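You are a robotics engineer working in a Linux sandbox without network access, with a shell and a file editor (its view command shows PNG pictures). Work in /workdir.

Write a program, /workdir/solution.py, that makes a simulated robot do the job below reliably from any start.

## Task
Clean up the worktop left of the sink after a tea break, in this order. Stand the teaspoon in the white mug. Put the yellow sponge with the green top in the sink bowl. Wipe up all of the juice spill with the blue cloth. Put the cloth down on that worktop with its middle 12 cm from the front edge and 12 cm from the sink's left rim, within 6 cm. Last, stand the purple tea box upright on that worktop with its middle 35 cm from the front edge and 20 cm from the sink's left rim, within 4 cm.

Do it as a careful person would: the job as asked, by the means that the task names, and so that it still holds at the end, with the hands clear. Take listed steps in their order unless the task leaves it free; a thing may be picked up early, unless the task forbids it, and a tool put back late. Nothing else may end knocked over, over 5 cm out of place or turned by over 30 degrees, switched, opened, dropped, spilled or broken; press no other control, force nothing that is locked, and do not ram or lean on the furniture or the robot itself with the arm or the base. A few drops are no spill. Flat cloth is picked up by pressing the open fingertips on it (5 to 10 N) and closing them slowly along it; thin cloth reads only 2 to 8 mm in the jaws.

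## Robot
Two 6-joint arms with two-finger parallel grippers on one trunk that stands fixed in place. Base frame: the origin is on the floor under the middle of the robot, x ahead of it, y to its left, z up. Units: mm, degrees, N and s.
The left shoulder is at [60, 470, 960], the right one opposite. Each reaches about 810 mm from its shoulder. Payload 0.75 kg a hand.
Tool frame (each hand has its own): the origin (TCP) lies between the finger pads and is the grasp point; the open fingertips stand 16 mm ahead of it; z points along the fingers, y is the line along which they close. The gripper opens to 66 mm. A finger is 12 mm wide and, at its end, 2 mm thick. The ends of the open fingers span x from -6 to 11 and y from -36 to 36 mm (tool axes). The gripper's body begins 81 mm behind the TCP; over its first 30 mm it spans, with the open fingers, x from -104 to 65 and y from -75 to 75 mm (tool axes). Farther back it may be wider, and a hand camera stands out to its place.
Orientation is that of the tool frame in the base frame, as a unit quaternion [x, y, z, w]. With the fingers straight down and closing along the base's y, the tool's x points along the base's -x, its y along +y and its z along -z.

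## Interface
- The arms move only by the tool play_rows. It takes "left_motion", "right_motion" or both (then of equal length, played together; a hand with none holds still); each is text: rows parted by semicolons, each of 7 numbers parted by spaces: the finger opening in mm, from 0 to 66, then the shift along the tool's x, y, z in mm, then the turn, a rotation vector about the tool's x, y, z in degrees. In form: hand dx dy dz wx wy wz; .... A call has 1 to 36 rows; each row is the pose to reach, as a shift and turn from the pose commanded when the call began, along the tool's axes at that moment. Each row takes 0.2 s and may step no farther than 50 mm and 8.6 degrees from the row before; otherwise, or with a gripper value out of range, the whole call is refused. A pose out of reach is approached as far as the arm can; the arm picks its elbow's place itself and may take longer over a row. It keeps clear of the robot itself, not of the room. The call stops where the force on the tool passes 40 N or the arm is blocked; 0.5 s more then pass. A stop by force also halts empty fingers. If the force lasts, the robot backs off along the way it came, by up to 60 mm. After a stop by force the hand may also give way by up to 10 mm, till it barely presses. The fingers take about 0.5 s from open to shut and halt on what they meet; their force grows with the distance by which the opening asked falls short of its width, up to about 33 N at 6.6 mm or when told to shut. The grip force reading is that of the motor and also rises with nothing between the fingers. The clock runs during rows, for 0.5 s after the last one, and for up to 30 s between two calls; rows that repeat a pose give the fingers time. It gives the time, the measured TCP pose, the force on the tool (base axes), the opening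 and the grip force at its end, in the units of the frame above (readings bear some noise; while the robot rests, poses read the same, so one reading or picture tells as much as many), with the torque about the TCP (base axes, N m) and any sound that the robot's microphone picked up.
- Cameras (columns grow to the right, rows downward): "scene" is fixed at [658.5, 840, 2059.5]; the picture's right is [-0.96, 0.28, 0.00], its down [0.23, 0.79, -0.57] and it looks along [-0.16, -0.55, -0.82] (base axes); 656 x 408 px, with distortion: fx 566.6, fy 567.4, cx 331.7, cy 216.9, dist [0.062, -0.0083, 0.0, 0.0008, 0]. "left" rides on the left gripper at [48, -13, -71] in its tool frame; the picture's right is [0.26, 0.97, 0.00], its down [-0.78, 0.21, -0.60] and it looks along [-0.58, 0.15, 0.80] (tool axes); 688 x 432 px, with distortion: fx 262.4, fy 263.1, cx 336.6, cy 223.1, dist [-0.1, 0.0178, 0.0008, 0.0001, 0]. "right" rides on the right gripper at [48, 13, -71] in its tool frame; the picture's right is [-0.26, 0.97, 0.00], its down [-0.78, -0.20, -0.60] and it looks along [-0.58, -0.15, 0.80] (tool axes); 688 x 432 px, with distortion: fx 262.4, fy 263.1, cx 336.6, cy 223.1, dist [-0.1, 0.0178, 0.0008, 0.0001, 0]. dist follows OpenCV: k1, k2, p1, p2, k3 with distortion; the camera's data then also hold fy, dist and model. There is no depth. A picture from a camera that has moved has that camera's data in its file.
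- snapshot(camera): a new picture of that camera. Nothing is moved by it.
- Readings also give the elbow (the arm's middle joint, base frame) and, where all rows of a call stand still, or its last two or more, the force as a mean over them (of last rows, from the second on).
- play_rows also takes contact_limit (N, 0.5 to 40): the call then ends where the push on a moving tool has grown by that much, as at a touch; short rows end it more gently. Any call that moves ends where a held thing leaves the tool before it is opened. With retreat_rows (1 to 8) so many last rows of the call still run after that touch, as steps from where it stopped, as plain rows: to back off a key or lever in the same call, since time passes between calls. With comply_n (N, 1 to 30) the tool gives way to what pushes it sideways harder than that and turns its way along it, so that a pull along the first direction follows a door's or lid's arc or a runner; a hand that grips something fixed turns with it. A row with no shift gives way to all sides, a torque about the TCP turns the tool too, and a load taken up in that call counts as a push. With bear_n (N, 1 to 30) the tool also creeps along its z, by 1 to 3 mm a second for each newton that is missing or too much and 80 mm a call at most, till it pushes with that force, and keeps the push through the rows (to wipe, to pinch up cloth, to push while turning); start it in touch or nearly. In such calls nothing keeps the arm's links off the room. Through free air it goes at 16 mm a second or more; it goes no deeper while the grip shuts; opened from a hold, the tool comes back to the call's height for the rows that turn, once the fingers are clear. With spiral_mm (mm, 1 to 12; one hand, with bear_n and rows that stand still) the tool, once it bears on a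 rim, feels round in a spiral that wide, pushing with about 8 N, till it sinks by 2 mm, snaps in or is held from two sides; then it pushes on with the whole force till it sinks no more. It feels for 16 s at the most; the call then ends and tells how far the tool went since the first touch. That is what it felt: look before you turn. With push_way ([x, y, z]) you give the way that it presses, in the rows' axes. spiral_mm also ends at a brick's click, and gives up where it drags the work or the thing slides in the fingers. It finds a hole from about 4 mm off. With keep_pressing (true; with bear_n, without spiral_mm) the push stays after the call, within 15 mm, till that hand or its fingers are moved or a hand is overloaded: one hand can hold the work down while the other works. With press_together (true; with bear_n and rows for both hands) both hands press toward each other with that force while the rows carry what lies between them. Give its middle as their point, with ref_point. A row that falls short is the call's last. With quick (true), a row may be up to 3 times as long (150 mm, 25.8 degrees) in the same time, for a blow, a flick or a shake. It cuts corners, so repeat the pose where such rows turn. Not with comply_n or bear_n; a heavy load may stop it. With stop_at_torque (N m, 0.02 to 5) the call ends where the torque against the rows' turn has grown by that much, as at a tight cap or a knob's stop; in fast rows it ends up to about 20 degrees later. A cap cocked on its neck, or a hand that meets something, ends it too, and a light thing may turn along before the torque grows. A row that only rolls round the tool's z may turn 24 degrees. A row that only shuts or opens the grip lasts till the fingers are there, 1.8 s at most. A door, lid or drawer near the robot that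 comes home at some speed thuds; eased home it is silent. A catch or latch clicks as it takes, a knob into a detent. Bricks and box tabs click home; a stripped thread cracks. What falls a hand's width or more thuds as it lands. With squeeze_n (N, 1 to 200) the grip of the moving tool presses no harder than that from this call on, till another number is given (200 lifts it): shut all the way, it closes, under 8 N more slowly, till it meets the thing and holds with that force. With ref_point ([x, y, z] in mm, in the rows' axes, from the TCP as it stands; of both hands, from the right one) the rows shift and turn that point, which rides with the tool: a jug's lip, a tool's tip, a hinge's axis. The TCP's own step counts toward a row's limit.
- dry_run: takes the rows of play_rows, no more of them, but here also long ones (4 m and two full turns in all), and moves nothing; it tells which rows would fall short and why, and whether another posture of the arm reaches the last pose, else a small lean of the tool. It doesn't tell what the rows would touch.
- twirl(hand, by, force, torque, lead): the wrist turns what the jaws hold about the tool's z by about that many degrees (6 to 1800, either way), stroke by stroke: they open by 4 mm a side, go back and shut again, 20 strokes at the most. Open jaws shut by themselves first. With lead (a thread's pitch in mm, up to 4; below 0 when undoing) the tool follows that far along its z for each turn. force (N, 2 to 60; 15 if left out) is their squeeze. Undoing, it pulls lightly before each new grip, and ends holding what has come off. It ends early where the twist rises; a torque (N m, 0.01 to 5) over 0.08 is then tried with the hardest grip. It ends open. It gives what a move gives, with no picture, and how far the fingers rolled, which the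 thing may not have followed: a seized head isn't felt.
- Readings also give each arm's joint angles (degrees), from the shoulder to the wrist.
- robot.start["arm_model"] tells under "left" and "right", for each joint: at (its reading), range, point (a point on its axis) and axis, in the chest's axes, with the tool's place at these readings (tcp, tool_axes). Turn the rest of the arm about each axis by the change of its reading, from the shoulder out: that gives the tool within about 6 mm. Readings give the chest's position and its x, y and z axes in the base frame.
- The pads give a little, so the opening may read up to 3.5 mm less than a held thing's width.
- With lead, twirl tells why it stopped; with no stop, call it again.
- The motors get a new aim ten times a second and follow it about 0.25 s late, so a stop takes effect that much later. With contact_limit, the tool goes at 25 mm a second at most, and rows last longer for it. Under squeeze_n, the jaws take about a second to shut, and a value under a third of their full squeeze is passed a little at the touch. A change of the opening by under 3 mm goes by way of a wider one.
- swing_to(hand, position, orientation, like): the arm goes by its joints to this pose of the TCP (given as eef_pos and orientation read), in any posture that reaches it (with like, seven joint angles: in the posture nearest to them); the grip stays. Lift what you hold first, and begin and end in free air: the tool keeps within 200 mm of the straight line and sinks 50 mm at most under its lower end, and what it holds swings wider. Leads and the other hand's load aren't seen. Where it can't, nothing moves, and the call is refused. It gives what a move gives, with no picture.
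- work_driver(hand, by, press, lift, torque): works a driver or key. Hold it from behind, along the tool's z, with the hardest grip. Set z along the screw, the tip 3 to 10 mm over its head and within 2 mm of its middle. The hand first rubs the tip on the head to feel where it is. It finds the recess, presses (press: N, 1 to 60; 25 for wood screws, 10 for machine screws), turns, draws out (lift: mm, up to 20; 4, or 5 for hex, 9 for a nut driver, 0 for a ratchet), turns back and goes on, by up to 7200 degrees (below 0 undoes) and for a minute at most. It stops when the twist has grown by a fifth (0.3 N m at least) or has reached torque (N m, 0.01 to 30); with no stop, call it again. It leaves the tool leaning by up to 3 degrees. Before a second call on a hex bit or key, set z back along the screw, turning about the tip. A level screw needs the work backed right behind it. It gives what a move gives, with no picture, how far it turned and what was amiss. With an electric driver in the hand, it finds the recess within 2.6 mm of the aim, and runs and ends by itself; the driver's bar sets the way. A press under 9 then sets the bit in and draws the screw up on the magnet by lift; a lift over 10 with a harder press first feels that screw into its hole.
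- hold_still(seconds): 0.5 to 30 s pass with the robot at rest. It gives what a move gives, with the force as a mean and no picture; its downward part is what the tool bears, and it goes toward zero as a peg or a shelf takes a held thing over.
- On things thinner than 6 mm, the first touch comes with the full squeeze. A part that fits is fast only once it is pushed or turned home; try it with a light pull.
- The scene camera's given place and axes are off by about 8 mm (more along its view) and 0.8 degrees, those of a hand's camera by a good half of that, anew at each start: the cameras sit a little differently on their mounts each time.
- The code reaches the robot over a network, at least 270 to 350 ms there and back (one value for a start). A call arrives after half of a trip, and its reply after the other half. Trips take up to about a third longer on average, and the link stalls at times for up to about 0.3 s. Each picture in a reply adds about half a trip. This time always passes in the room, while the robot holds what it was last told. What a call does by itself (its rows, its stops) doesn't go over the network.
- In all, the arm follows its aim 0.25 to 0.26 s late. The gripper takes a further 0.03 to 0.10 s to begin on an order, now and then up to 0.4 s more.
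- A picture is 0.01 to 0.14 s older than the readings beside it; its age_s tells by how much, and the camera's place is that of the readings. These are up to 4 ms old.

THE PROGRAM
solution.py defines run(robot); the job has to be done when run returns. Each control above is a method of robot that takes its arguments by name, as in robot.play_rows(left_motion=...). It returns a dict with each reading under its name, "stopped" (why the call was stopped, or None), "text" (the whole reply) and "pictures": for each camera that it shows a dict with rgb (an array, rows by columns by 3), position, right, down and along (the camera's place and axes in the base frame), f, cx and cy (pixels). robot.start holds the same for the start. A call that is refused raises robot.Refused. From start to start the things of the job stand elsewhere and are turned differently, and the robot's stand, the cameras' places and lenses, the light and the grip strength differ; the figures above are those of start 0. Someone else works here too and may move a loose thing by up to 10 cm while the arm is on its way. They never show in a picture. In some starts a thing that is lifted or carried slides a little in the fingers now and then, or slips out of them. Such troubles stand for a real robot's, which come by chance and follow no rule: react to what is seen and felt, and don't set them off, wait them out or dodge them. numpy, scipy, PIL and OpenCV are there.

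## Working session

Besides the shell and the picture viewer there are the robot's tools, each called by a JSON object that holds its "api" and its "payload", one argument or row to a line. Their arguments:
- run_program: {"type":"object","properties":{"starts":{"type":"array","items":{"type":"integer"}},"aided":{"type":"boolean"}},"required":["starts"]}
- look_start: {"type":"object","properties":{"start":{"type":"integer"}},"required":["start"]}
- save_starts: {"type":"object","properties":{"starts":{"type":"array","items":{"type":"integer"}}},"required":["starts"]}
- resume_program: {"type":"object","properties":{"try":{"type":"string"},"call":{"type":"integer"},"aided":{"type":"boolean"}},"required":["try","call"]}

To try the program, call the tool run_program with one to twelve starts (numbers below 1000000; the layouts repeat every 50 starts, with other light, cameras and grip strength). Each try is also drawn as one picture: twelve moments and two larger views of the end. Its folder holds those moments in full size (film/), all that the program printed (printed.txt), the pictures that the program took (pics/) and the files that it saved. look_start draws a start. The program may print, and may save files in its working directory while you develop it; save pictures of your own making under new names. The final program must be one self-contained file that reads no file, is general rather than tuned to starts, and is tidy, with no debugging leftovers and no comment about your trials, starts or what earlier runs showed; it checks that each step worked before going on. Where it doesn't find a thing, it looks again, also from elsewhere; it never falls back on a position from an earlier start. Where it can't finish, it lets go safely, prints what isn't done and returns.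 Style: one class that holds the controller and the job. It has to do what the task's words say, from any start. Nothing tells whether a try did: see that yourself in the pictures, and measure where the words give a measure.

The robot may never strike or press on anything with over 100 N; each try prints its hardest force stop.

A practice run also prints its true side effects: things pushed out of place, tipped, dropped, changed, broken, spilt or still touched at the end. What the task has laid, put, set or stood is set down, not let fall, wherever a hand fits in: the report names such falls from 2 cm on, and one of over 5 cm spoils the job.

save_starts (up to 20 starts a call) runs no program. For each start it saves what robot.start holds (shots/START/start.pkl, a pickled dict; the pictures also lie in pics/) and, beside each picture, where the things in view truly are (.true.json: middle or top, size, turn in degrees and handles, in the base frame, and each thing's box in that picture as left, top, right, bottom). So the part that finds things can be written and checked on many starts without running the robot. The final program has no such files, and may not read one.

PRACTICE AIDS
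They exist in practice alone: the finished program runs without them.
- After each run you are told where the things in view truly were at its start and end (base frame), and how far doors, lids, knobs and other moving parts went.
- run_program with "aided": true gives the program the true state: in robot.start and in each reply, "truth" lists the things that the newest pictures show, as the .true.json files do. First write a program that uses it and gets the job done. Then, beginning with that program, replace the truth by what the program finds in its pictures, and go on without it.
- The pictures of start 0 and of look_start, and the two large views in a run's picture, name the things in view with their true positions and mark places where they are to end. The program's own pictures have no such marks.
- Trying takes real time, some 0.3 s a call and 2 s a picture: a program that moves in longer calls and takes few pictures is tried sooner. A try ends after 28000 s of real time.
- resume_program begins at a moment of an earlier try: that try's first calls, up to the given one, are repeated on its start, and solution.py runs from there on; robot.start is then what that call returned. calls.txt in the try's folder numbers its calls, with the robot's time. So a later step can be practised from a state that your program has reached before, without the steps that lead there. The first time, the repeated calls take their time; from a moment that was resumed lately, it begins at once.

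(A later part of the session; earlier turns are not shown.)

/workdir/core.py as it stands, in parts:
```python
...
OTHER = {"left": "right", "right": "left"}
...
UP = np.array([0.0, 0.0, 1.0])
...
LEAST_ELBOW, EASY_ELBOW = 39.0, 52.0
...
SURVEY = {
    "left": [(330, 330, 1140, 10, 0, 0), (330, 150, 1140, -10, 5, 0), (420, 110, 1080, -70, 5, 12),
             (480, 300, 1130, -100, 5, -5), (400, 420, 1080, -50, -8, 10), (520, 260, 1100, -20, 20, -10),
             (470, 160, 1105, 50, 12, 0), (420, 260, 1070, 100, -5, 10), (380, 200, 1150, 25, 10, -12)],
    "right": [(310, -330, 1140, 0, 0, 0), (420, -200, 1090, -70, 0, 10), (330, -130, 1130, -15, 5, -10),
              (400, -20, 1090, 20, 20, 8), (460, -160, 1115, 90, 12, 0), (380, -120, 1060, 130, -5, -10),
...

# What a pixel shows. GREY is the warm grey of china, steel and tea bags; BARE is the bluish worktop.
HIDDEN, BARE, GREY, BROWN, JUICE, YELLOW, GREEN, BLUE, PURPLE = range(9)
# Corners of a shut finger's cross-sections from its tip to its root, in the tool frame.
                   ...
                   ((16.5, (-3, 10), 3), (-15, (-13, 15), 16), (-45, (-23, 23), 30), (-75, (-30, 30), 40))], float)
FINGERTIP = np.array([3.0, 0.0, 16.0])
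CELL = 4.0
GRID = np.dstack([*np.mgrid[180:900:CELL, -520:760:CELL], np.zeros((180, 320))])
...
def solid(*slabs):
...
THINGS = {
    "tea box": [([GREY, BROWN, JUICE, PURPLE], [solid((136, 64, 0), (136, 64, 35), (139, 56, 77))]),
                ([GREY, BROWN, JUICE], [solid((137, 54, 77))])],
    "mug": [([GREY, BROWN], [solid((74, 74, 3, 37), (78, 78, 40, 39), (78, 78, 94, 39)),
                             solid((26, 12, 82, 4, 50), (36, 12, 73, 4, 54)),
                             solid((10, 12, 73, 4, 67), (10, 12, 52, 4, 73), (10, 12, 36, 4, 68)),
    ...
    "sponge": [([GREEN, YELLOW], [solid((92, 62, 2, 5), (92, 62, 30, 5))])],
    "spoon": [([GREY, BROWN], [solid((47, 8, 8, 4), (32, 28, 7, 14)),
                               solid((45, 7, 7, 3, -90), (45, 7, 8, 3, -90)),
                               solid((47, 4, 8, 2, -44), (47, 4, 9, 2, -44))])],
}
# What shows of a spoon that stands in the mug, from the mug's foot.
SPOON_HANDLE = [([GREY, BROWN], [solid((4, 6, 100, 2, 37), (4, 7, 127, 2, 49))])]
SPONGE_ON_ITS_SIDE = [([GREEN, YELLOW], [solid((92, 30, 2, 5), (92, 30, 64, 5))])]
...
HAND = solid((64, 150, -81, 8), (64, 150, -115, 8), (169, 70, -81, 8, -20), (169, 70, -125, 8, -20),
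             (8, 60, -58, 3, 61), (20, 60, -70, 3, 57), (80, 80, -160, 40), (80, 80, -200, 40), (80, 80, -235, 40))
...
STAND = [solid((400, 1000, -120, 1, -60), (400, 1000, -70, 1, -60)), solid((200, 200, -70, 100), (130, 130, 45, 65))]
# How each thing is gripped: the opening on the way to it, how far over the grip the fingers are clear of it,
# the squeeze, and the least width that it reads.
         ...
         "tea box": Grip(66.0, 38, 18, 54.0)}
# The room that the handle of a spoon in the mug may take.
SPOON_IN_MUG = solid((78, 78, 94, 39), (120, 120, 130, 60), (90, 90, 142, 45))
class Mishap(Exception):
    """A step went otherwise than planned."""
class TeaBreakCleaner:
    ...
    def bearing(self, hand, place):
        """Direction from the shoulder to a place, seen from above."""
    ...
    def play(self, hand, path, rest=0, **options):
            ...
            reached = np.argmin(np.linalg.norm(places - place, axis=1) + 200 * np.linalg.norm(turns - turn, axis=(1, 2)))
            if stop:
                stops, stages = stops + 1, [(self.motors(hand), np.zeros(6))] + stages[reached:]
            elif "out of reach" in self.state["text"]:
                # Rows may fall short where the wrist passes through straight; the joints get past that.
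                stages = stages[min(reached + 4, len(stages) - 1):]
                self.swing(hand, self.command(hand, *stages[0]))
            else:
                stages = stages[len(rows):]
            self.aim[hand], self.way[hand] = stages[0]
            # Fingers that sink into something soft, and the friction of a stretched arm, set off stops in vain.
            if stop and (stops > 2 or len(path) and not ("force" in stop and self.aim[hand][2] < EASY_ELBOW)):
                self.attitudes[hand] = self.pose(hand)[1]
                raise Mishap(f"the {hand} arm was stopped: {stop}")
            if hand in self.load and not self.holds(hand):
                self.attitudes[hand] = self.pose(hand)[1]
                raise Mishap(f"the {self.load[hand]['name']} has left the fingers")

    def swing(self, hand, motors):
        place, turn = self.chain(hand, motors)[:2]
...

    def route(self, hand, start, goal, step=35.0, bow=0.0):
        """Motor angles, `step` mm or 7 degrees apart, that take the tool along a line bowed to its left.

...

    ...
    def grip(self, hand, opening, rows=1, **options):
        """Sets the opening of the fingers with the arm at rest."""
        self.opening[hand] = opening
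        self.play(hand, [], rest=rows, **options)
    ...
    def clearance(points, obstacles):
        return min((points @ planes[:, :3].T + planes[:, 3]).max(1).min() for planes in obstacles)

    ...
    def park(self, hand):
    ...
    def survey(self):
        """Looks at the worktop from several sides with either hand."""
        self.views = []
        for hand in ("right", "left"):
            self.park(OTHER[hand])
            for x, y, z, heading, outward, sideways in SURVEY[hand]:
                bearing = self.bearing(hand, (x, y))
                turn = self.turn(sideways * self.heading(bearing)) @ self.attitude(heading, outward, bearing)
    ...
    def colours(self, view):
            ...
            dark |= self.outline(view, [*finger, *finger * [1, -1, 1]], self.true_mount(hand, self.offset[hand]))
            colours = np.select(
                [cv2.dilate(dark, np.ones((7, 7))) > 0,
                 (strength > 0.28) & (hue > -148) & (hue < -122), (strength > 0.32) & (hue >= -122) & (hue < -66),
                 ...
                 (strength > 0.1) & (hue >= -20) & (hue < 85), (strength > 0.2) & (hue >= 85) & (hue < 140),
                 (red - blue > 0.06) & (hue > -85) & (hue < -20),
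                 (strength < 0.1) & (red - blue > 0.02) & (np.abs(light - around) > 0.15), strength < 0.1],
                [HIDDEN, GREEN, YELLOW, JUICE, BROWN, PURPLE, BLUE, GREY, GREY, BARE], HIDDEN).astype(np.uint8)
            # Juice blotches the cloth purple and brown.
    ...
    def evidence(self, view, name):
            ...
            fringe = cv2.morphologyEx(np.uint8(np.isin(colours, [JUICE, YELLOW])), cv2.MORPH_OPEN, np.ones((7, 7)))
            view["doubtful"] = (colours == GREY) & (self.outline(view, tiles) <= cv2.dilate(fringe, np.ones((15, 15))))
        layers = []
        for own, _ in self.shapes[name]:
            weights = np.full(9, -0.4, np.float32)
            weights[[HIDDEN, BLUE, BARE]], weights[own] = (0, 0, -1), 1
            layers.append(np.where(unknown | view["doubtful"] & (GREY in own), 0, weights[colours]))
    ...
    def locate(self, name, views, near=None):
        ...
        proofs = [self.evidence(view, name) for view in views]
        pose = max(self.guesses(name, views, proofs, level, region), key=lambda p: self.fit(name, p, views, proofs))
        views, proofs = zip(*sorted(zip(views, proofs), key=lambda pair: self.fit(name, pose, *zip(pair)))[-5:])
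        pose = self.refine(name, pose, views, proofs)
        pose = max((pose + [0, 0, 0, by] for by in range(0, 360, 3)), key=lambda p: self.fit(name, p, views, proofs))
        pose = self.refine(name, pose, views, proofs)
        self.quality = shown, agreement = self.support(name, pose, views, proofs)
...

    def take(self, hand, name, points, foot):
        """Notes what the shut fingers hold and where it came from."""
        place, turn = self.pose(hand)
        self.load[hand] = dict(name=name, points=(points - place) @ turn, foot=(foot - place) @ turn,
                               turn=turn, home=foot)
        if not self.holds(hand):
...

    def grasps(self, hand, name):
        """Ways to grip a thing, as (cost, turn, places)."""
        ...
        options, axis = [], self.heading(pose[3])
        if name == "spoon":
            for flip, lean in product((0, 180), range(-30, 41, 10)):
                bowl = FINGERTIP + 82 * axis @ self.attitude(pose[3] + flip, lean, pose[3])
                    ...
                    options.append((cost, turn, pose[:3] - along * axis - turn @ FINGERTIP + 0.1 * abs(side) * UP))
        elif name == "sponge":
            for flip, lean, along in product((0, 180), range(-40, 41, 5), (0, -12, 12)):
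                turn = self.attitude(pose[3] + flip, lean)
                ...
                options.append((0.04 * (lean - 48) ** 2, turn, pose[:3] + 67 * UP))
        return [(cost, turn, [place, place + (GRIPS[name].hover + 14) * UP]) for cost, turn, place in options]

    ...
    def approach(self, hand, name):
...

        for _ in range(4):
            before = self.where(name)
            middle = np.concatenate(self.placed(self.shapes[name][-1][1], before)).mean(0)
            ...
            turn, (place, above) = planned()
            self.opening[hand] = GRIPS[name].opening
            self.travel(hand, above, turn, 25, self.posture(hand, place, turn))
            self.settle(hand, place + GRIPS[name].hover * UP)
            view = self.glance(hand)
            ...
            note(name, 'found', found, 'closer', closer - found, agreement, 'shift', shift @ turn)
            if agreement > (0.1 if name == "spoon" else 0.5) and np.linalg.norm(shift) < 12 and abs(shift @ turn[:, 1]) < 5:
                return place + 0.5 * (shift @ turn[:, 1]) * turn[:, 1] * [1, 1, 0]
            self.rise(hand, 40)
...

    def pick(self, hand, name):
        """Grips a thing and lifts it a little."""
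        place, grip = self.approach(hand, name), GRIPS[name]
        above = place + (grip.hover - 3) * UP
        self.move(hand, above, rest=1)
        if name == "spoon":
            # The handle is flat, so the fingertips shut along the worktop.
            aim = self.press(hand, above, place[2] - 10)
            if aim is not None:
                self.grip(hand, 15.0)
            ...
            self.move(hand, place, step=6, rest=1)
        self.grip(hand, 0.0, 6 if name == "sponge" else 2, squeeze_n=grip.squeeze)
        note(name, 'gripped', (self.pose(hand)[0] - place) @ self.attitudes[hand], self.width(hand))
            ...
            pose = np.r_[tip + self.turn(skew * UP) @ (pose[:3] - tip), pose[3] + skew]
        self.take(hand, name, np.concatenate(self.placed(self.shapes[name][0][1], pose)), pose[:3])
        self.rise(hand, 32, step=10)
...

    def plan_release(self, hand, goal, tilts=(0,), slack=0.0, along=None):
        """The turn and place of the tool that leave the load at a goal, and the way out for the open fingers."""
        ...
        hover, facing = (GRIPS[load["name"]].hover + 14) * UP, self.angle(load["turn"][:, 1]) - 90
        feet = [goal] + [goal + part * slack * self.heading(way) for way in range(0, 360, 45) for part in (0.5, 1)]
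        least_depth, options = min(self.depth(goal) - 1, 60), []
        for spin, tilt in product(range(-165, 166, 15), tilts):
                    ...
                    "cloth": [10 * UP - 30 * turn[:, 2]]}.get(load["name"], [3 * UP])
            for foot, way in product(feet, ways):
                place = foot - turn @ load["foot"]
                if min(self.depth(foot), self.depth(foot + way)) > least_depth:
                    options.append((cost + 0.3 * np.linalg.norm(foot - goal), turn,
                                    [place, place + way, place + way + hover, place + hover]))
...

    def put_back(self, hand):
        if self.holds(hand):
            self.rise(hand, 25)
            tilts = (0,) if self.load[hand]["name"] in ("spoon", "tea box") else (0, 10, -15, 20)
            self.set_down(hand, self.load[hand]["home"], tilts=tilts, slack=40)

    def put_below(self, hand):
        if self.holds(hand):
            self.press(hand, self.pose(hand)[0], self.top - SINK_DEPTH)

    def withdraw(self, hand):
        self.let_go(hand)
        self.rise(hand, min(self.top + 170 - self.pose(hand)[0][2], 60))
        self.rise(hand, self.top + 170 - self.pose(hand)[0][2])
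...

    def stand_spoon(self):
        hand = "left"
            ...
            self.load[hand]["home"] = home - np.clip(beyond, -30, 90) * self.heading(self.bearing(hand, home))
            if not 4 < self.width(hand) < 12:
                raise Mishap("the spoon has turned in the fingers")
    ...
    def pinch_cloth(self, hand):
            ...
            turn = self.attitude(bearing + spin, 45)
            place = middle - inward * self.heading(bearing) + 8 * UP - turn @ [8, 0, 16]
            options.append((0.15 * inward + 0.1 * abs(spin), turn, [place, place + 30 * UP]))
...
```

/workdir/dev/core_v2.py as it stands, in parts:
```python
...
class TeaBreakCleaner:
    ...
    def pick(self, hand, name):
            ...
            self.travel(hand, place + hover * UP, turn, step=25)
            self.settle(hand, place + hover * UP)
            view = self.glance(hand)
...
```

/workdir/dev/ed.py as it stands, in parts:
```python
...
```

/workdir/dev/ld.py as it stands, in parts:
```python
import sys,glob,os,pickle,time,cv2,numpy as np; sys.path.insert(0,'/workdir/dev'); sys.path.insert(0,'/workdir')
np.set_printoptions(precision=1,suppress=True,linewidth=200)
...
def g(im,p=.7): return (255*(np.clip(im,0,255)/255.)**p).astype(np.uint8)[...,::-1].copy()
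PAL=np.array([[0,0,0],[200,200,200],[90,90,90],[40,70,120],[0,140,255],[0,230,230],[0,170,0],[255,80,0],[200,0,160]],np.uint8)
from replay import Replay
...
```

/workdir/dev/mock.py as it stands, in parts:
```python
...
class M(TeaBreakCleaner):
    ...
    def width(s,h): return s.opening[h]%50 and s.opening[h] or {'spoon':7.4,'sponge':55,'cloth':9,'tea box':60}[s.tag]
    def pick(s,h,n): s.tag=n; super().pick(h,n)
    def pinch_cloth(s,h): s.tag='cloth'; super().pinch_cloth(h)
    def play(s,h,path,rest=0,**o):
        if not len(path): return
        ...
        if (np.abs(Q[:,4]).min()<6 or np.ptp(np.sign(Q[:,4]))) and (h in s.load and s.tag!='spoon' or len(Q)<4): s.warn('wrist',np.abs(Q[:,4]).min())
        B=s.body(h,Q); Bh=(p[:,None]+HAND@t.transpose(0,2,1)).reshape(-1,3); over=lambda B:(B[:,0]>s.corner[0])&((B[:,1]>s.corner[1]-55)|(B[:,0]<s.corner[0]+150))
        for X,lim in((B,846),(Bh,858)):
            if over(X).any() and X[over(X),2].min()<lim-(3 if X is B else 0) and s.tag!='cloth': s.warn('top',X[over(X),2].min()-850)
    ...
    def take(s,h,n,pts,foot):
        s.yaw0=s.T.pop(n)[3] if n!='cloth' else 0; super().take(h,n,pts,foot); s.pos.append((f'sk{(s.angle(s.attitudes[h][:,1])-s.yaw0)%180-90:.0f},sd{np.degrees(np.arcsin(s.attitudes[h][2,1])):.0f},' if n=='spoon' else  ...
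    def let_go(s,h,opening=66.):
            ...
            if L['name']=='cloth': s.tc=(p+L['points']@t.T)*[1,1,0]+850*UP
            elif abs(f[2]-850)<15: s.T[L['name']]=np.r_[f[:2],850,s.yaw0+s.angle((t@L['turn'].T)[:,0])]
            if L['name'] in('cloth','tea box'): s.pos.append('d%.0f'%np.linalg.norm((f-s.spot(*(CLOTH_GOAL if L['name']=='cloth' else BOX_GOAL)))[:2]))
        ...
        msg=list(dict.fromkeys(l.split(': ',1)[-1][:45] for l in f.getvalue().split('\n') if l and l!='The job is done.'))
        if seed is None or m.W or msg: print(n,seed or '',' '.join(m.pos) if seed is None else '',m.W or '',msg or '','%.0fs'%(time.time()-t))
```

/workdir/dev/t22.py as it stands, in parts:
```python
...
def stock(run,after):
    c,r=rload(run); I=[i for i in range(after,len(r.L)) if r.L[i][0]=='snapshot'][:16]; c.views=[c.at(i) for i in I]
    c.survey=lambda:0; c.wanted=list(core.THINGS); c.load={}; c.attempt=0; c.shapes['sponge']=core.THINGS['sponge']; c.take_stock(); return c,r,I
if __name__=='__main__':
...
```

View /workdir/v/a.jpg

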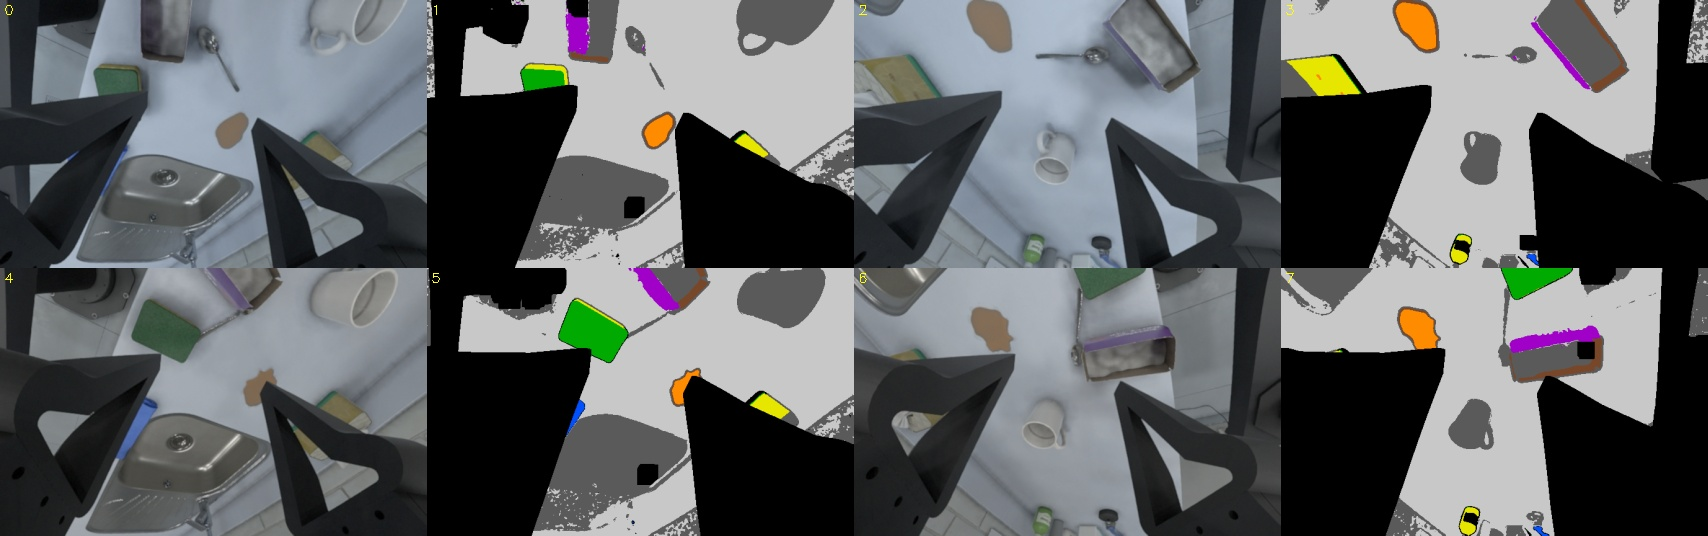

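```bash
cd /workdir && cat > /tmp/p6.py <<'EOF'
import sys; sys.path.insert(0,'/workdir/dev')
from ed import *
# colours
rep('''# What a pixel shows. GREY is the warm grey of china, steel and tea bags; BARE is the bluish worktop.
HIDDEN, BARE, GREY, BROWN, JUICE, YELLOW, GREEN, BLUE, PURPLE = range(9)''','''# What a pixel shows. GREY is the warm grey of china, steel and tea bags; BARE is the bluish worktop;
# a STREAK is too thin to show a tint of its own.
HIDDEN, BARE, GREY, BROWN, JUICE, YELLOW, GREEN, BLUE, PURPLE, STREAK = range(10)''')
rep('''            colours = np.select(
''','''            streak = (strength < 0.1) & (np.abs(light - around) > 0.15)
            colours = np.select(
''')
rep('''                 (red - blue > 0.06) & (hue > -85) & (hue < -20),
                 (strength < 0.1) & (red - blue > 0.02) & (np.abs(light - around) > 0.15), strength < 0.1],
                [HIDDEN, GREEN, YELLOW, JUICE, BROWN, PURPLE, BLUE, GREY, GREY, BARE], HIDDEN).astype(np.uint8)''','''                 (red - blue > 0.06) & (hue > -85) & (hue < -20) | streak & (red - blue > 0.02),
                 streak, strength < 0.1],
                [HIDDEN, GREEN, YELLOW, JUICE, BROWN, PURPLE, BLUE, GREY, STREAK, BARE], HIDDEN).astype(np.uint8)''')
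rep('''    "spoon": [([GREY, BROWN], [solid((47, 8, 8, 4), (32, 28, 7, 14)),
                               solid((45, 7, 7, 3, -90), (45, 7, 8, 3, -90)),
                               solid((47, 4, 8, 2, -44), (47, 4, 9, 2, -44))])],''','''    "spoon": [([GREY, BROWN, STREAK], [solid((47, 8, 8, 4), (32, 28, 7, 14)),
                                       solid((45, 7, 7, 3, -90), (45, 7, 8, 3, -90)),
                                       solid((47, 4, 8, 2, -44), (47, 4, 9, 2, -44))])],''')
rep('SPOON_HANDLE = [([GREY, BROWN],','SPOON_HANDLE = [([GREY, BROWN, STREAK],')
rep('''            view["doubtful"] = (colours == GREY) & (self.outline(view, tiles) <= cv2.dilate(fringe, np.ones((15, 15))))''','''            plain = self.outline(view, tiles) > cv2.dilate(fringe, np.ones((15, 15)))
            view["doubtful"] = np.isin(colours, [GREY, STREAK]) & ~plain''')
rep('''            weights = np.full(9, -0.4, np.float32)
            weights[[HIDDEN, BLUE, BARE]], weights[own] = (0, 0, -1), 1''','''            weights = np.full(10, -0.4, np.float32)
            weights[[HIDDEN, BLUE, BARE, STREAK]], weights[own] = (0, 0, -1, -1), 1''')
rep('''        pose = max(self.guesses(name, views, proofs, level, region), key=lambda p: self.fit(name, p, views, proofs))
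''','''        others = [ConvexHull(piece).equations for piece in self.pieces(name)]

        def merit(pose):
            free = self.clearance(np.concatenate(self.placed(self.shapes[name][0][1], pose)), others)
            return free > -6, self.fit(name, pose, views, proofs)

        pose = max(self.guesses(name, views, proofs, level, region), key=merit)
''')
rep('''for by in range(0, 360, 3)), key=lambda p: self.fit(name, p, views, proofs))
        pose = self.refine''','''for by in range(0, 360, 2)), key=merit)
        pose = self.refine''')
rep('''        return min((points @ planes[:, :3].T + planes[:, 3]).max(1).min() for planes in obstacles)''','''        return min(((points @ planes[:, :3].T + planes[:, 3]).max(1).min() for planes in obstacles), default=np.inf)''')
# survey from elsewhere
rep('''        """Looks at the worktop from several sides with either hand."""
        self.views = []
''','''        """Looks at the worktop from several sides with either hand, and from other places at each new attempt."""
        self.views, whims = [], np.random.default_rng(self.attempt)
''')
rep('''            for x, y, z, heading, outward, sideways in SURVEY[hand]:
''','''            for stand in SURVEY[hand]:
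                change = min(self.attempt, 2) * whims.uniform(-1, 1, 6) * [15, 20, 0, 10, 0, 0]
                x, y, z, heading, outward, sideways = stand + change
''')
# singularity
between('''            if stop:
                stops, stages''','''            if hand in self.load and not self.holds(hand):''','''            if stop:
                stops, stages = stops + 1, [(self.motors(hand), np.zeros(6))] + stages[reached:]
            elif "out of reach" in self.state["text"]:
                # A row may fall short where the wrist passes through straight; other rows get past that.
                stops, stages, now = stops + 1, stages[min(reached + 4, len(stages) - 1):], self.motors(hand)
                detour = [now, *self.route(hand, now, stages[0][0], 16 / stops)[:-1]]
                stages = [(joints, stages[0][1]) for joints in detour] + stages
            else:
                stages = stages[len(rows):]
            self.aim[hand], self.way[hand] = stages[0]
            # Fingers that sink into something soft, and the friction of a stretched arm, set off stops in vain.
            if stops > 3 or stop and len(path) and not ("force" in stop and self.aim[hand][2] < EASY_ELBOW):
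                self.attitudes[hand] = self.pose(hand)[1]
                raise Mishap(f"the {hand} arm was stopped: {stop or 'a pose is out of reach'}")
''')
between('    def swing(self','    def route(','')
# grips
between('# How each thing is gripped','# The room that the handle','''# How each part is gripped: the thing that it belongs to, the opening on the way to it,
# how far over the grip the fingers are clear of it, the squeeze, and the least width that it reads.
Grip = namedtuple("Grip", "thing opening hover squeeze least")
GRIPS = {"spoon": Grip("spoon", 28.0, 20, 200, 0.7), "spoon's bowl": Grip("spoon", 62.0, 20, 7, 0.7),
         "sponge": Grip("sponge", 66.0, 35, 4, 15.0), "cloth": Grip("cloth", 66.0, 20, 200, 1.2),
         "tea box": Grip("tea box", 66.0, 38, 18, 54.0)}
''')
between('    def grasps(self','        elif name == "sponge":\n            for flip','''    def grasps(self, hand, part):
        """Ways to grip a part, as (cost, turn, places)."""
        pose = self.where(GRIPS[part].thing)
        options, axis = [], self.heading(pose[3])
        if part == "spoon":
            for flip, lean in product((0, 180), range(-30, 41, 10)):
                bowl = FINGERTIP + 82 * axis @ self.attitude(pose[3] + flip, lean, pose[3])
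                insertion = self.plan_insertion(hand, bowl)
                base = 0.1 * abs(lean - 10) + 0.01 * min(lean, 0) ** 2 + (0 if flip else 3)
                base += 30 if insertion is None else insertion[0]
                # Skewed fingers turn the spoon into line, but fingers that lean sideways may roll it onto its edge.
                for along, side, skew in product((86, 78), range(-18, 19, 6), range(-30, 31, 10)):
                    turn = self.turn(side * axis) @ self.attitude(pose[3] + flip + skew, lean, pose[3] + skew)
                    cost = base + 0.25 * side ** 2 + 0.03 * skew ** 2 + 0.6 * (86 - along)
                    options.append((cost, turn, pose[:3] - along * axis - turn @ FINGERTIP + 0.1 * abs(side) * UP))
        elif part == "spoon's bowl":
            for spin, lean, inward in product(range(-90, 91, 10), (15, 30, 40, 47), (0, 6)):
                heading = self.bearing(hand, pose) + spin
                turn, tip = self.attitude(heading, lean), pose[:3] - inward * self.heading(heading)
                options.append((22 + 0.03 * abs(spin) + 0.05 * lean + inward, turn, tip - turn @ LEANING_TIP))
''')
rep('''        elif name == "sponge":
            for flip''','''        elif part == "sponge":
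            for flip''')
between('''        return [(cost, turn, [place, place + (GRIPS[name]''','''        for _ in range(4):
            before''','''        return [(cost, turn, [place, place + (GRIPS[part].hover + 14) * UP]) for cost, turn, place in options]

    def plan_grasp(self, hand, part):
        grip = GRIPS[part]
        return self.choose(hand, self.grasps(hand, part), self.obstacles(hand, grip.thing), opening=grip.opening)

    def approach(self, hand, part):
        """Comes nearer to a part look by look, till the fingers are just over it; gives the place to grip it."""
        name, opening, hover, _, _ = GRIPS[part]

        def planned():
            grasp = self.plan_grasp(hand, part)
            if grasp is None:
                raise Mishap(f"the {hand} hand cannot get at the {part}")
            return grasp[1:]

''')
rep('self.opening[hand] = GRIPS[name].opening','self.opening[hand] = opening')
rep('self.settle(hand, place + GRIPS[name].hover * UP)','self.settle(hand, place + hover * UP)')
rep('''            if agreement > (0.1 if name == "spoon" else 0.5) and np.linalg.norm(shift) < 12 and abs(shift @ turn[:, 1]) < 5:
''','''            stays = np.linalg.norm(shift) < 12 and abs(shift @ turn[:, 1]) < 5
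            if stays and agreement > (0.1 if name == "spoon" else 0.5):
''')
rep('''    def pick(self, hand, name):
        """Grips a thing and lifts it a little."""
        place, grip = self.approach(hand, name), GRIPS[name]
''','''    def pick(self, hand, part):
        """Grips a part and lifts it a little."""
        place, grip, name = self.approach(hand, part), GRIPS[part], GRIPS[part].thing
''')
rep('''            # The handle is flat, so the fingertips shut along the worktop.
            aim = self.press(hand, above, place[2] - 10)
            if aim is not None:''','''            # The spoon is flat, so the fingertips shut along the worktop.
            aim = self.press(hand, above, place[2] - 10)
            if aim is not None and part == "spoon":''')
rep('self.grip(hand, 0.0, 6 if name == "sponge" else 2, squeeze_n=grip.squeeze)','self.grip(hand, 0.0, 6 if grip.squeeze < 8 else 2, squeeze_n=grip.squeeze)')
rep('''        if name == "spoon":
            skew =''','''        if part == "spoon":
            skew =''')
rep('FINGERTIP = np.array([3.0, 0.0, 16.0])\n','# The middle of the fingertips, and where they touch the worktop when the hand leans.\nFINGERTIP, LEANING_TIP = np.array([[3.0, 0.0, 16.0], [8.0, 0.0, 16.0]])\n')
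rep('turn @ [8, 0, 16]','turn @ LEANING_TIP',0)
# release search
rep('''        feet = [goal] + [goal + part * slack * self.heading(way) for way in range(0, 360, 45) for part in (0.5, 1)]
''','''        shifts = [0 * UP] + [part / 3 * self.heading(way) for way in range(0, 360, 30) for part in (1, 2, 3)]
''')
rep('''            for foot, way in product(feet, ways):
                place = foot''','''            for shift, way in product(shifts, ways):
                foot = goal + slack * shift
                place = foot''')
rep('cost + 0.3 * np.linalg.norm(foot - goal), turn,','cost + 8 * np.linalg.norm(shift), turn,')
rep('def plan_release(self, hand, goal, tilts=(0,), slack=0.0, along=None):','def plan_release(self, hand, goal, slack, tilts=(0,), along=None):')
between('    def put_back(self','    def put_below(','''    def put_back(self, hand):
        """Sets the load down where it came from; the spoon, where its handle is in easy reach."""
        if not self.holds(hand):
            return
        load = self.load[hand]
        if load["name"] == "spoon":
            load["foot"] = load["points"].mean(0) - 7 * load["turn"][2]
            easy = self.model["left"]["point"][0] + 430 * self.heading(self.bearing("left", load["home"]))
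            self.set_down(hand, np.r_[easy[:2], self.top], slack=105 if hand == "left" else 210)
        else:
            self.set_down(hand, load["home"], slack=40, tilts=(0,) if load["name"] == "tea box" else (0, 10, -15, 20))

''')
between('    def stand_spoon(self):','            if not 4 < self.width','''    def fetch_spoon(self):
        """While the spoon's handle is hard to get at, takes it by its bowl and lays it nearer."""
        for _ in range(2):
            ways = [("left", "spoon"), ("left", "spoon's bowl"), ("right", "spoon's bowl")]
            hand, part = min(ways, key=lambda way: (self.plan_grasp(*way) or [np.inf])[0])
            if part == "spoon":
                return
            self.park(OTHER[hand])
            self.pick(hand, part)
            self.put_back(hand)
            self.take_stock()

    def stand_spoon(self):
        hand = "left"
        self.park("right")
        if "spoon" in self.places or not self.spoon_stands(hand):
            self.fetch_spoon()
            self.pick(hand, "spoon")
''')
save()
EOF
python3 /tmp/p6.py; cd dev; sed -i 's/,\[200,0,160\]\]/,[200,0,160],[0,0,255]]/' ld.py; python3 t22.py | grep -v "^\[(\|true fit"; (python3 t21.py 0 > /tmp/r0.txt 2>&1 &) ; python3 t21.py 1 > /tmp/r1.txt 2>&1; sleep 15; cut -c1-110 /tmp/r0.txt /tmp/r1.txt
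```

```text
{'tea box': array([357.6, 177.3, 850. , 113. ]), 'mug': array([592. , 332.5, 850. , 270. ]), 'sponge': array([350.7,  16.5, 850. , 114. ])} (np.float64(1.0), np.float32(0.3709843)) [439.3 169.9 850.  158. ] 5
[438.  166.6 850.  158. ] 2245.137094576646 (np.float64(1.0), np.float32(-0.13120592))
{'tea box': array([410. , 231.7, 850. , 169.5]), 'mug': array([615.9, 321. , 850. , 107.5]), 'sponge': array([393. ,  96. , 850. ,   1.5]), 'spoon': array([494.4, 209.3, 850. ,  64. ])} (np.float64(0.9827586206896551), np.float32(0.6847519)) [496.6 209.4 850.   67. ] 18
[494.8 208.1 850.   63.5] 1338.8524017810305 (np.float64(1.0), np.float32(0.5886769))
 0  -9 -1  115 |  -5   0   0 |  -5   2  -1 |  -3   0   0 |  -6   0   0 [-2.  2.] 366 [2, 2] 0.0 1.0 9s
 1  -8  1  116 |   1  -1  -0 |   2  -3   0 |  -1   0  -1 |   1  -3  -1 [-2.  2.] 363 [0, 2] -1.0 1.0 16s
 3 -11  3  115 |  -7   6   0 |  -7   4   0 |  -7   4  -0 |  -7   6  -1 [-7.  5.] 366 [0, -1] 0.0 0.0 13s
 5  -5 -1  116 |   4  -8  -1 |   6  -6   0 |   1  -4  -1 |   3  -5  -0 [-1. -2.] 370 [-1, 0] -1.0 0.0 15s
 6  -8 -4  116 |   1  -3  -2 |   6  -4  -2 |   0  -4  -1 |   4  -7   2 [-1. -1.] 360 [4, 4] 0.0 3.0 11s
 7  -2 -1  116 |   4  -1   1 |   6  -3  -2 |   3  -2  -0 |   3  -4   2 [ 2. -0.] 373 [1, -1] -1.0 0.0 12s
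11  -9  2  119 |  -4  -2   0 |  -4  -1   1 |  -2   3  -0 |  -3  -0   1 [-1.  4.] 362 [1, 3] 0.0 0.0 10s
15  -5 -1  116 |   4  -2   0 |   7  -4   0 |   3  -2  -1 |   4  -2   0 [0. 0.] 377 [2, 2] 0.0 -1.0 10s
19  -9  0  115 |  -4   1   1 |  -5   0   0 |  -5  -1  -0 |  -4  -1   2 [-4.  1.] 366 [-2, -3] 0.0 0.0 21s
 1  -8  1  116 |   1  -2  -0 |   3  -2   0 |  -1  -0  -1 |   3  -3   0 [-1.  3.] 363 [-1, -1] 0.0 -1.0 8s
 2 -11 -1  114 |  -6  -1   0 |  -4  -0  -1 |  -7  -0  -0 |  -6   1   0 [-8.  1.] 374 [0, 2] 1.0 -1.0 17s
 4 -10  4  117 |  -5   2   0 |  -4   2   0 |  -4   2   1 |  -4   3   2 [-2.  4.] 366 [-2, -2] 0.0 0.0 12s
 5  -5 -1  117 |   4  -6  -0 |   6  -7  -1 |   1  -3  -1 |   3  -7   0 [-1. -2.] 369 [-1, 1] 0.0 0.0 17s
 7  -3 -2  115 |   3  -2   0 |   4  -4  -2 |   2  -3  -0 |   2  -5   2 [ 1. -0.] 372 [-1, -1] 0.0 1.0 11s
 9  -4  0  117 |   4  -1   0 |   5  -3  -0 |   3  -1  -0 |   2  -3   0 [2. 1.] 364 [1, 1] 1.0 -1.0 11s
12  -7  1  117 |   0  -1   1 |   1  -1   1 |  -1  -1   0 |  -0  -3   2 [-1. -1.] 366 [0, 1] 0.0 0.0 10s
17  -6  2  118 |   2   1   0 |   1   2  -0 |   2   1   0 |   1   1   1 [3. 2.] 366 [1, -1] 0.0 2.0 10s
19  -9  0  115 |  -4   0   1 |  -6  -1   0 |  -5  -1  -0 |  -5  -1   2 [-4.  1.] 364 [-2, -2] 0.0 -1.0 21s
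```

```bash
cd /workdir/dev; cat > t23.py <<'EOF'
from t22 import *
c,r,I=stock('023_start168',64); got=[]; s0=c.support
def sup(n,p,V,P): got.append((p,V,P)); return s0(n,p,V,P)
c.support=sup; c.locate('spoon',c.views); p,V,P=got[-1]; print(p,[s0('spoon',p,[v],[q]) for v,q in zip(V,P)]); S=[];S2=[]
for v in V:
    pcs=c.placed(c.shapes['spoon'][0][1],p); m=c.project(v,p[:3]-45*c.heading(p[3])+7*core.UP); M=np.array([[2.2,0,170-2.2*m[0]],[0,2.2,170-2.2*m[1]]])
    for L,im in((S,g(v['rgb'])),(S2,PAL[c.colours(v)])):
        im=cv2.warpAffine(im,M,(340,340),flags=0)
        if L is S2:
          for x in pcs: cv2.polylines(im,[cv2.convexHull(np.int32(c.project(v,x)*2.2+M[:,2]))],True,(0,255,0))
        L.append(im)
mont(S+S2,5,'/workdir/v/a.jpg',0.9)
EOF
python3 t23.py
```

```text
[438.2 166.3 850.  157.5] [(np.float64(0.9741379310344828), np.float32(0.24499868)), (np.float64(0.978448275862069), np.float32(0.23384498)), (np.float64(0.6551724137931034), np.float32(0.93228155)), (np.float64(0.9698275862068966), np.float32(0.0819781)), (np.float64(0.9827586206896551), np.float32(0.56549025))]
```

View /workdir/v/a.jpg

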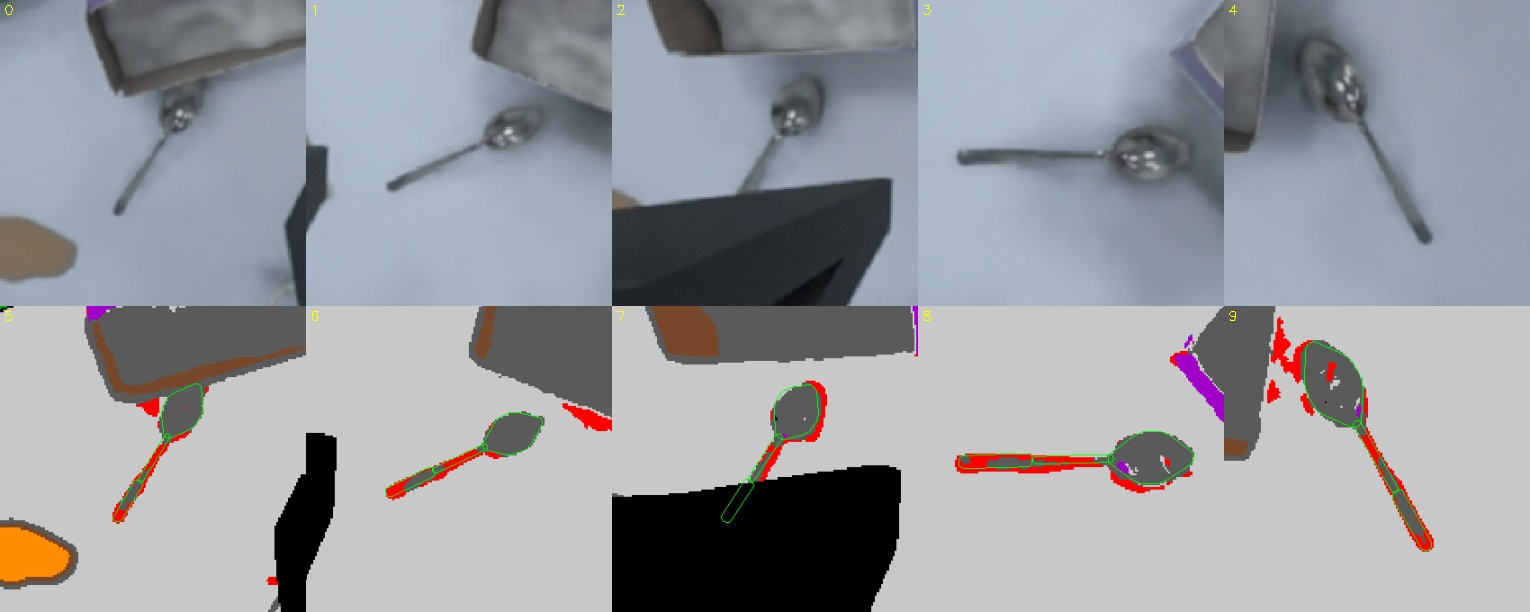

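```bash
cd /workdir/dev; sed -i "s/c.shapes\['sponge'\]=core.THINGS\['sponge'\]/c.shapes=dict(core.THINGS)/" t22.py; python3 t22.py | grep -v "^\[(\|true fit" | cut -c150-; python3 - <<'EOF'
s=open('/workdir/dev/mock.py').read()
s=s.replace("def pick(s,h,n): s.tag=n; super().pick(h,n)","def pick(s,h,n):\n        s.tag=GRIPS[n].thing; super().pick(h,n)\n        if n!=s.tag: print('fetch',h[0],s.pos[-1].split(':')[1])")
s=s.replace("        s.T=P;","""        if seed is not None and 5<=seed<10:
            for _ in range(200):
                p=P['spoon']+np.r_[g.uniform(70,100)*s.heading(s.bearing('left',P['spoon'])+g.uniform(-60,60)),g.uniform(0,360)]
                if s.clearance(np.concatenate(s.placed(THINGS['spoon'][0][1],p)),[ConvexHull(x).equations for o in P if o!='spoon' for x in s.placed(THINGS[o][0][1],P[o])])>8: P['spoon']=p; break
            s.note='r%.0f'%np.hypot(P['spoon'][0]-60,P['spoon'][1]-470); s.sink_sponge=s.wipe_spill=s.lay_cloth=s.stand_box=lambda:0
        s.T=P;""")
s=s.replace("' '.join(m.pos) if seed is None else ''","' '.join(m.pos) if seed is None else getattr(m,'note','')")
s=s.replace("""            elif abs(f[2]-850)<15: s.T""","""            elif abs(f[2]-850)<15 and (t@L['turn'].T)[2,2]>.8: f=p+t@s.foot0; s.T""").replace("super().take(h,n,pts,foot);","super().take(h,n,pts,foot); s.foot0=s.load[h]['foot'].copy();")
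open('/workdir/dev/mock.py','w').write(s)
EOF
(python3 mock.py 0 19 5 > /tmp/m1.txt 2>&1 &); python3 mock.py 0 19 6 > /tmp/m2.txt 2>&1; sleep 30; cut -c1-200 /tmp/m1.txt /tmp/m2.txt
```

```text
array([438.7, 166.1, 850. , 158.5])} (np.float64(1.0), np.float32(0.99714535)) [439.3 169.9 850.  158. ] 5

array([493.8, 208. , 850. ,  64. ])} (np.float64(1.0), np.float32(0.9082202)) [496.6 209.4 850.   67. ] 18

1 5 r628  ['fetch l ln30,e68'] 8s
2 5 r631  ['fetch l ln30,e67'] 5s
3 5 r611  ['fetch l ln15,e50'] 7s
4 5 r593 {'hit mug@insert_sp<stand_spo': 3, 'hit mug@press<insert_sp<stand_spo': 3}  6s
6 5 r600 {'top@press<pick<pick<stand_spo': 6, 'top@pick<pick<stand_spo': 3, 'top@rise<pick<pick<stand_spo': 3}  5s
7 5 r670  ['fetch r ln15,e71'] 6s
9 5 r616  ['fetch l ln30,e72', 'fetch l ln15,e121'] 10s
11 5 r593 {'hit mug@insert_sp<stand_spo': 1, 'hit mug@press<insert_sp<stand_spo': 1} ['fetch l ln15,e59', 'fetch l ln15,e127'] 9s
15 5 r487 {'top@press<pick<pick<stand_spo': 6, 'top@pick<pick<stand_spo': 3, 'top@rise<pick<pick<stand_spo': 3} ['fetch l ln15,e92'] 7s
17 5 r591  ['fetch l ln15,e58'] 6s
18 5 r674 {'hit mug@press<pick<pick<stand_spo': 4, 'hit mug@pick<pick<stand_spo': 1, 'hit mug@rise<pick<pick<stand_spo': 1} ['fetch l ln40,e63'] 7s
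19 5 r636 {'top@press<pick<pick<stand_spo': 6, 'top@pick<pick<stand_spo': 3, 'top@rise<pick<pick<stand_spo': 3}  4s
0 6 r563  ['fetch l ln15,e71'] 7s
1 6 r656  ['fetch l ln30,e56'] 7s
2 6 r613 {'top@press<pick<pick<stand_spo': 6, 'top@pick<pick<stand_spo': 3, 'top@rise<pick<pick<stand_spo': 3, 'hit mug@travel<insert_sp<stand_spo': 0}  4s
3 6 r571 {'hit tea box@press<insert_sp<stand_spo': -1, 'hit tea box@insert_sp<stand_spo': -1} ['fetch l ln15,e68', 'fetch l ln15,e130'] 9s
4 6 r628 {'top@press<set_down<put_back<fetch_spo': 8, 'top@set_down<put_back<fetch_spo<stand_spo': 8, 'top@press<pick<pick<stand_spo': 6, 'top@pick<pick<stand_spo': 3, 'top@rise<pick<pick<stand_spo': 
5 6 r518 {'hit tea box@insert_sp<stand_spo': 3} ['fetch l ln15,e86', 'fetch l ln15,e83', 'the spoon has to be gripped anew to go into t'] 14s
6 6 r609 {'top@press<pick<pick<stand_spo': 6, 'top@pick<pick<stand_spo': 3, 'top@rise<pick<pick<stand_spo': 3}  5s
7 6 r671  ['fetch l ln40,e65'] 8s
9 6 r586  ['fetch l ln15,e61'] 8s
10 6 r619 {'hit tea box@pick<pick<stand_spo': 2, 'hit tea box@rise<pick<pick<stand_spo': -1} ['fetch l ln30,e71', 'fetch l ln15,e89'] 8s
11 6 r601  ['fetch l ln30,e72', 'fetch r ln30,e60'] 8s
12 6 r768 {'top@press<pick<pick<stand_spo': 6, 'top@pick<pick<stand_spo': 3, 'top@rise<pick<pick<stand_spo': 3}  4s
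13 6 r578 {'hit tea box@pick<pick<stand_spo': 5, 'hit tea box@press<pick<pick<stand_spo': 5, 'hit tea box@rise<pick<pick<stand_spo': 5} ['fetch l ln15,e65', 'fetch l ln15,e64'] 9s
16 6 r603 {'top@press<pick<pick<stand_spo': 6, 'top@pick<pick<stand_spo': 3, 'top@rise<pick<pick<stand_spo': 3}  4s
17 6 r611  ['fetch l ln15,e49'] 6s
18 6 r681  ['fetch l ln40,e60'] 5s
19 6 r662 {'top@press<pick<pick<stand_spo': 6, 'top@pick<pick<stand_spo': 3, 'top@rise<pick<pick<stand_spo': 3}  3s
```

```bash
cd /workdir && cat > /tmp/p7.py <<'EOF'
import sys; sys.path.insert(0,'/workdir/dev')
from ed import *
rep('''# The room that the handle of a spoon''','''# The room that a hand needs to take the spoon by its handle, from the spoon's bowl; first comes the place of the grip.
HAND_ON_SPOON = np.r_[[FINGERTIP], HAND] * [1, 1, -1] + [-89, 0, 16]
# The room that the handle of a spoon''')
rep('''            load["foot"] = load["points"].mean(0) - 7 * load["turn"][2]
            easy = self.model["left"]["point"][0] + 430 *''','''            room = (self.placed([HAND_ON_SPOON], load["home"])[0] - load["home"][:3]) @ load["turn"] + load["foot"]
            load.update(points=np.r_[load["points"], room], foot=room[0])
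            easy = self.model["left"]["point"][0] + 450 *''')
rep('''            self.set_down(hand, load["home"], slack=40, tilts=(0,) if load["name"] == "tea box" else (0, 10, -15, 20))''','''            tilts = (0,) if load["name"] == "tea box" else (0, 10, -15, 20)
            self.set_down(hand, load["home"][:3], slack=40, tilts=tilts)''')
rep('''    def take(self, hand, name, points, foot):''','''    def take(self, hand, name, points, home):''')
rep('''foot=(foot - place) @ turn,
                               turn=turn, home=foot)''','''foot=(home[:3] - place) @ turn,
                               place=place, turn=turn, home=home)''')
rep('''- load["home"][:3]) @ load["turn"] + load["foot"]''','''- load["place"]) @ load["turn"]''')
rep('self.shapes[name][0][1], pose)), pose[:3])','self.shapes[name][0][1], pose)), pose)')
between('''            for flip, lean in product((0, 180), range(-30, 41, 10)):''','''                # Skewed fingers''','''            insertions = {}
            for flip, lean in product((0, 180), range(-30, 41, 10)):
                bowl = FINGERTIP + 82 * axis @ self.attitude(pose[3] + flip, lean, pose[3])
                insertions[flip, lean] = (self.plan_insertion(hand, bowl) or [70])[0]
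            for (flip, lean), insertion in insertions.items():
                base = insertion - min(insertions.values())
                base += 0.1 * abs(lean - 10) + 0.01 * min(lean, 0) ** 2 + (0 if flip else 3)
''')
save()
EOF
python3 /tmp/p7.py; cd dev; sed -i "s/for X,lim in((B,846),(Bh,858))/for X,lim in((B,846),(Bh,852))/" mock.py; sed -i "s/B=s.body(h,Q); Bh/B=s.body(h,Q,loaded=not(h in s.load and len(s.load[h]['points'])>300 and s.tag=='spoon')); Bh/" mock.py; (python3 mock.py 0 19 5 > /tmp/m1.txt 2>&1 &); python3 mock.py 0 19 6 > /tmp/m2.txt 2>&1; sleep 30; cut -c1-170 /tmp/m1.txt /tmp/m2.txt | grep -v "r[0-9]*  \['fetch . [a-z0-9,]*'\]"
```

```text
4 5 r593 {'hit mug@insert_sp<stand_spo': 3, 'hit mug@press<insert_sp<stand_spo': 3}  4s
11 5 r593 {'hit tea box@pick<pick<stand_spo': 4, 'hit tea box@rise<pick<pick<stand_spo': 4} ['fetch l ln15,e59', 'fetch l ln15,e90'] 10s
17 5 r591  ['fetch l ln15,e58', 'fetch l ln15,e99'] 10s
18 5 r674 {'folded@insert_sp<stand_spo': -150, 'folded@rise<insert_sp<stand_spo': -150} ['fetch l ln40,e63', 'fetch l ln15,e137'] 11s
2 6 r613 {'hit mug@travel<insert_sp<stand_spo': 0}  4s
7 6 r671 {'hit tea box@travel<approach<pick<pick<stand_spo': 1, 'hit tea box@settle<approach<pick<pick': -2, 'hit sponge@pick<pick<stand_spo': -7, 'hit tea box@pick<pick<
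13 6 r578  ['fetch l ln15,e65', 'fetch l ln15,e75'] 9s
```

```bash
cd /workdir/dev; cat > t24.py <<'EOF'
from mock import *
for n,seed in ((11,5),(17,5),(18,5),(13,6),(7,6)):
    m=M(n,seed); pg=m.plan_grasp; last=[None]
    def f(h,p):
        r=pg(h,p); P=m.places['spoon']
        if p=='spoon' and (last[0] is None or (last[0]!=P).any()):
            last[0]=P.copy(); print(n,P,'rel %.0f'%((P[3]-m.bearing('left',P)+180)%360-180),'cost',r and round(r[0]),r and round(m.clearance(m.body(h,[m.posture(h,r[2][0],r[1])],28),m.obstacles(h,'spoon'))),r and m.posture(h,r[2][0],r[1]))
        return r
    m.plan_grasp=f; N.clear(); m.run(); print([round(a[1]) for a in N if a[0] in('release','insertion')])
EOF
python3 t24.py | grep -v "job is"
```

```text
11 [500.  73. 850. 161.] rel -157 cost 86 61 [ 43.  55.  44. -14.  56.  31.]
fetch l ln15,e59
11 [457. 189. 850.  71.] rel 107 cost 31 2 [ 51.  51.  49. -15.  96. -46.]
fetch l ln15,e90
11 [322. 318. 850. 121.] rel 151 cost 52 5 [33. 38. 79.  7. 99.  2.]
[13, 9, 2]
17 [463.  38. 850. 135.] rel -178 cost 84 27 [47. 53. 46. -1. 51.  7.]
fetch l ln15,e58
17 [433. 201. 850.  65.] rel 101 cost 53 1 [ 45.  35.  75.   3.  76. -57.]
fetch l ln15,e99
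17 [463. 255. 850. 105.] rel 133 cost 7 55 [ 38.  46.  55.  -5.  87. -32.]
[10, 6, 6]
18 [604.  72. 850. 182.] rel -142 cost None None None
fetch l ln40,e63
18 [325. 323. 850. 137.] rel 166 cost 62 -1 [ 27.  11. 117.  16.  48. -35.]
fetch l ln15,e137
18 [311. 373. 850. 127.] rel 148 cost 11 11 [ 29.   8. 119.   2.  54. -25.]
[14, 14, 18]
13 [542. 150. 850. 319.] rel -7 cost 29 14 [ 31.  34.  77.  -2.  70. 164.]
fetch l ln15,e65
13 [531. 183. 850. 319.] rel -9 cost 34 8 [ 26.  29.  86.   5.  67. 146.]
fetch l ln15,e75
13 [545. 180. 850. 319.] rel -10 cost 22 10 [ 24.  27.  91.  10.  56. -29.]
[6, 6, 5]
7 [512. -26. 850. 455.] rel 143 cost None None None
fetch l ln40,e65
7 [327. 210. 850. 500.] rel -175 cost 78 -9 [45. 43. 64. -2. 94. -9.]
fetch l ln15,e123
7 [312. 240. 850. 505.] rel -172 cost 83 -7 [ 46.  45.  64. -10. 102. -11.]
[34, 21, 1]
```

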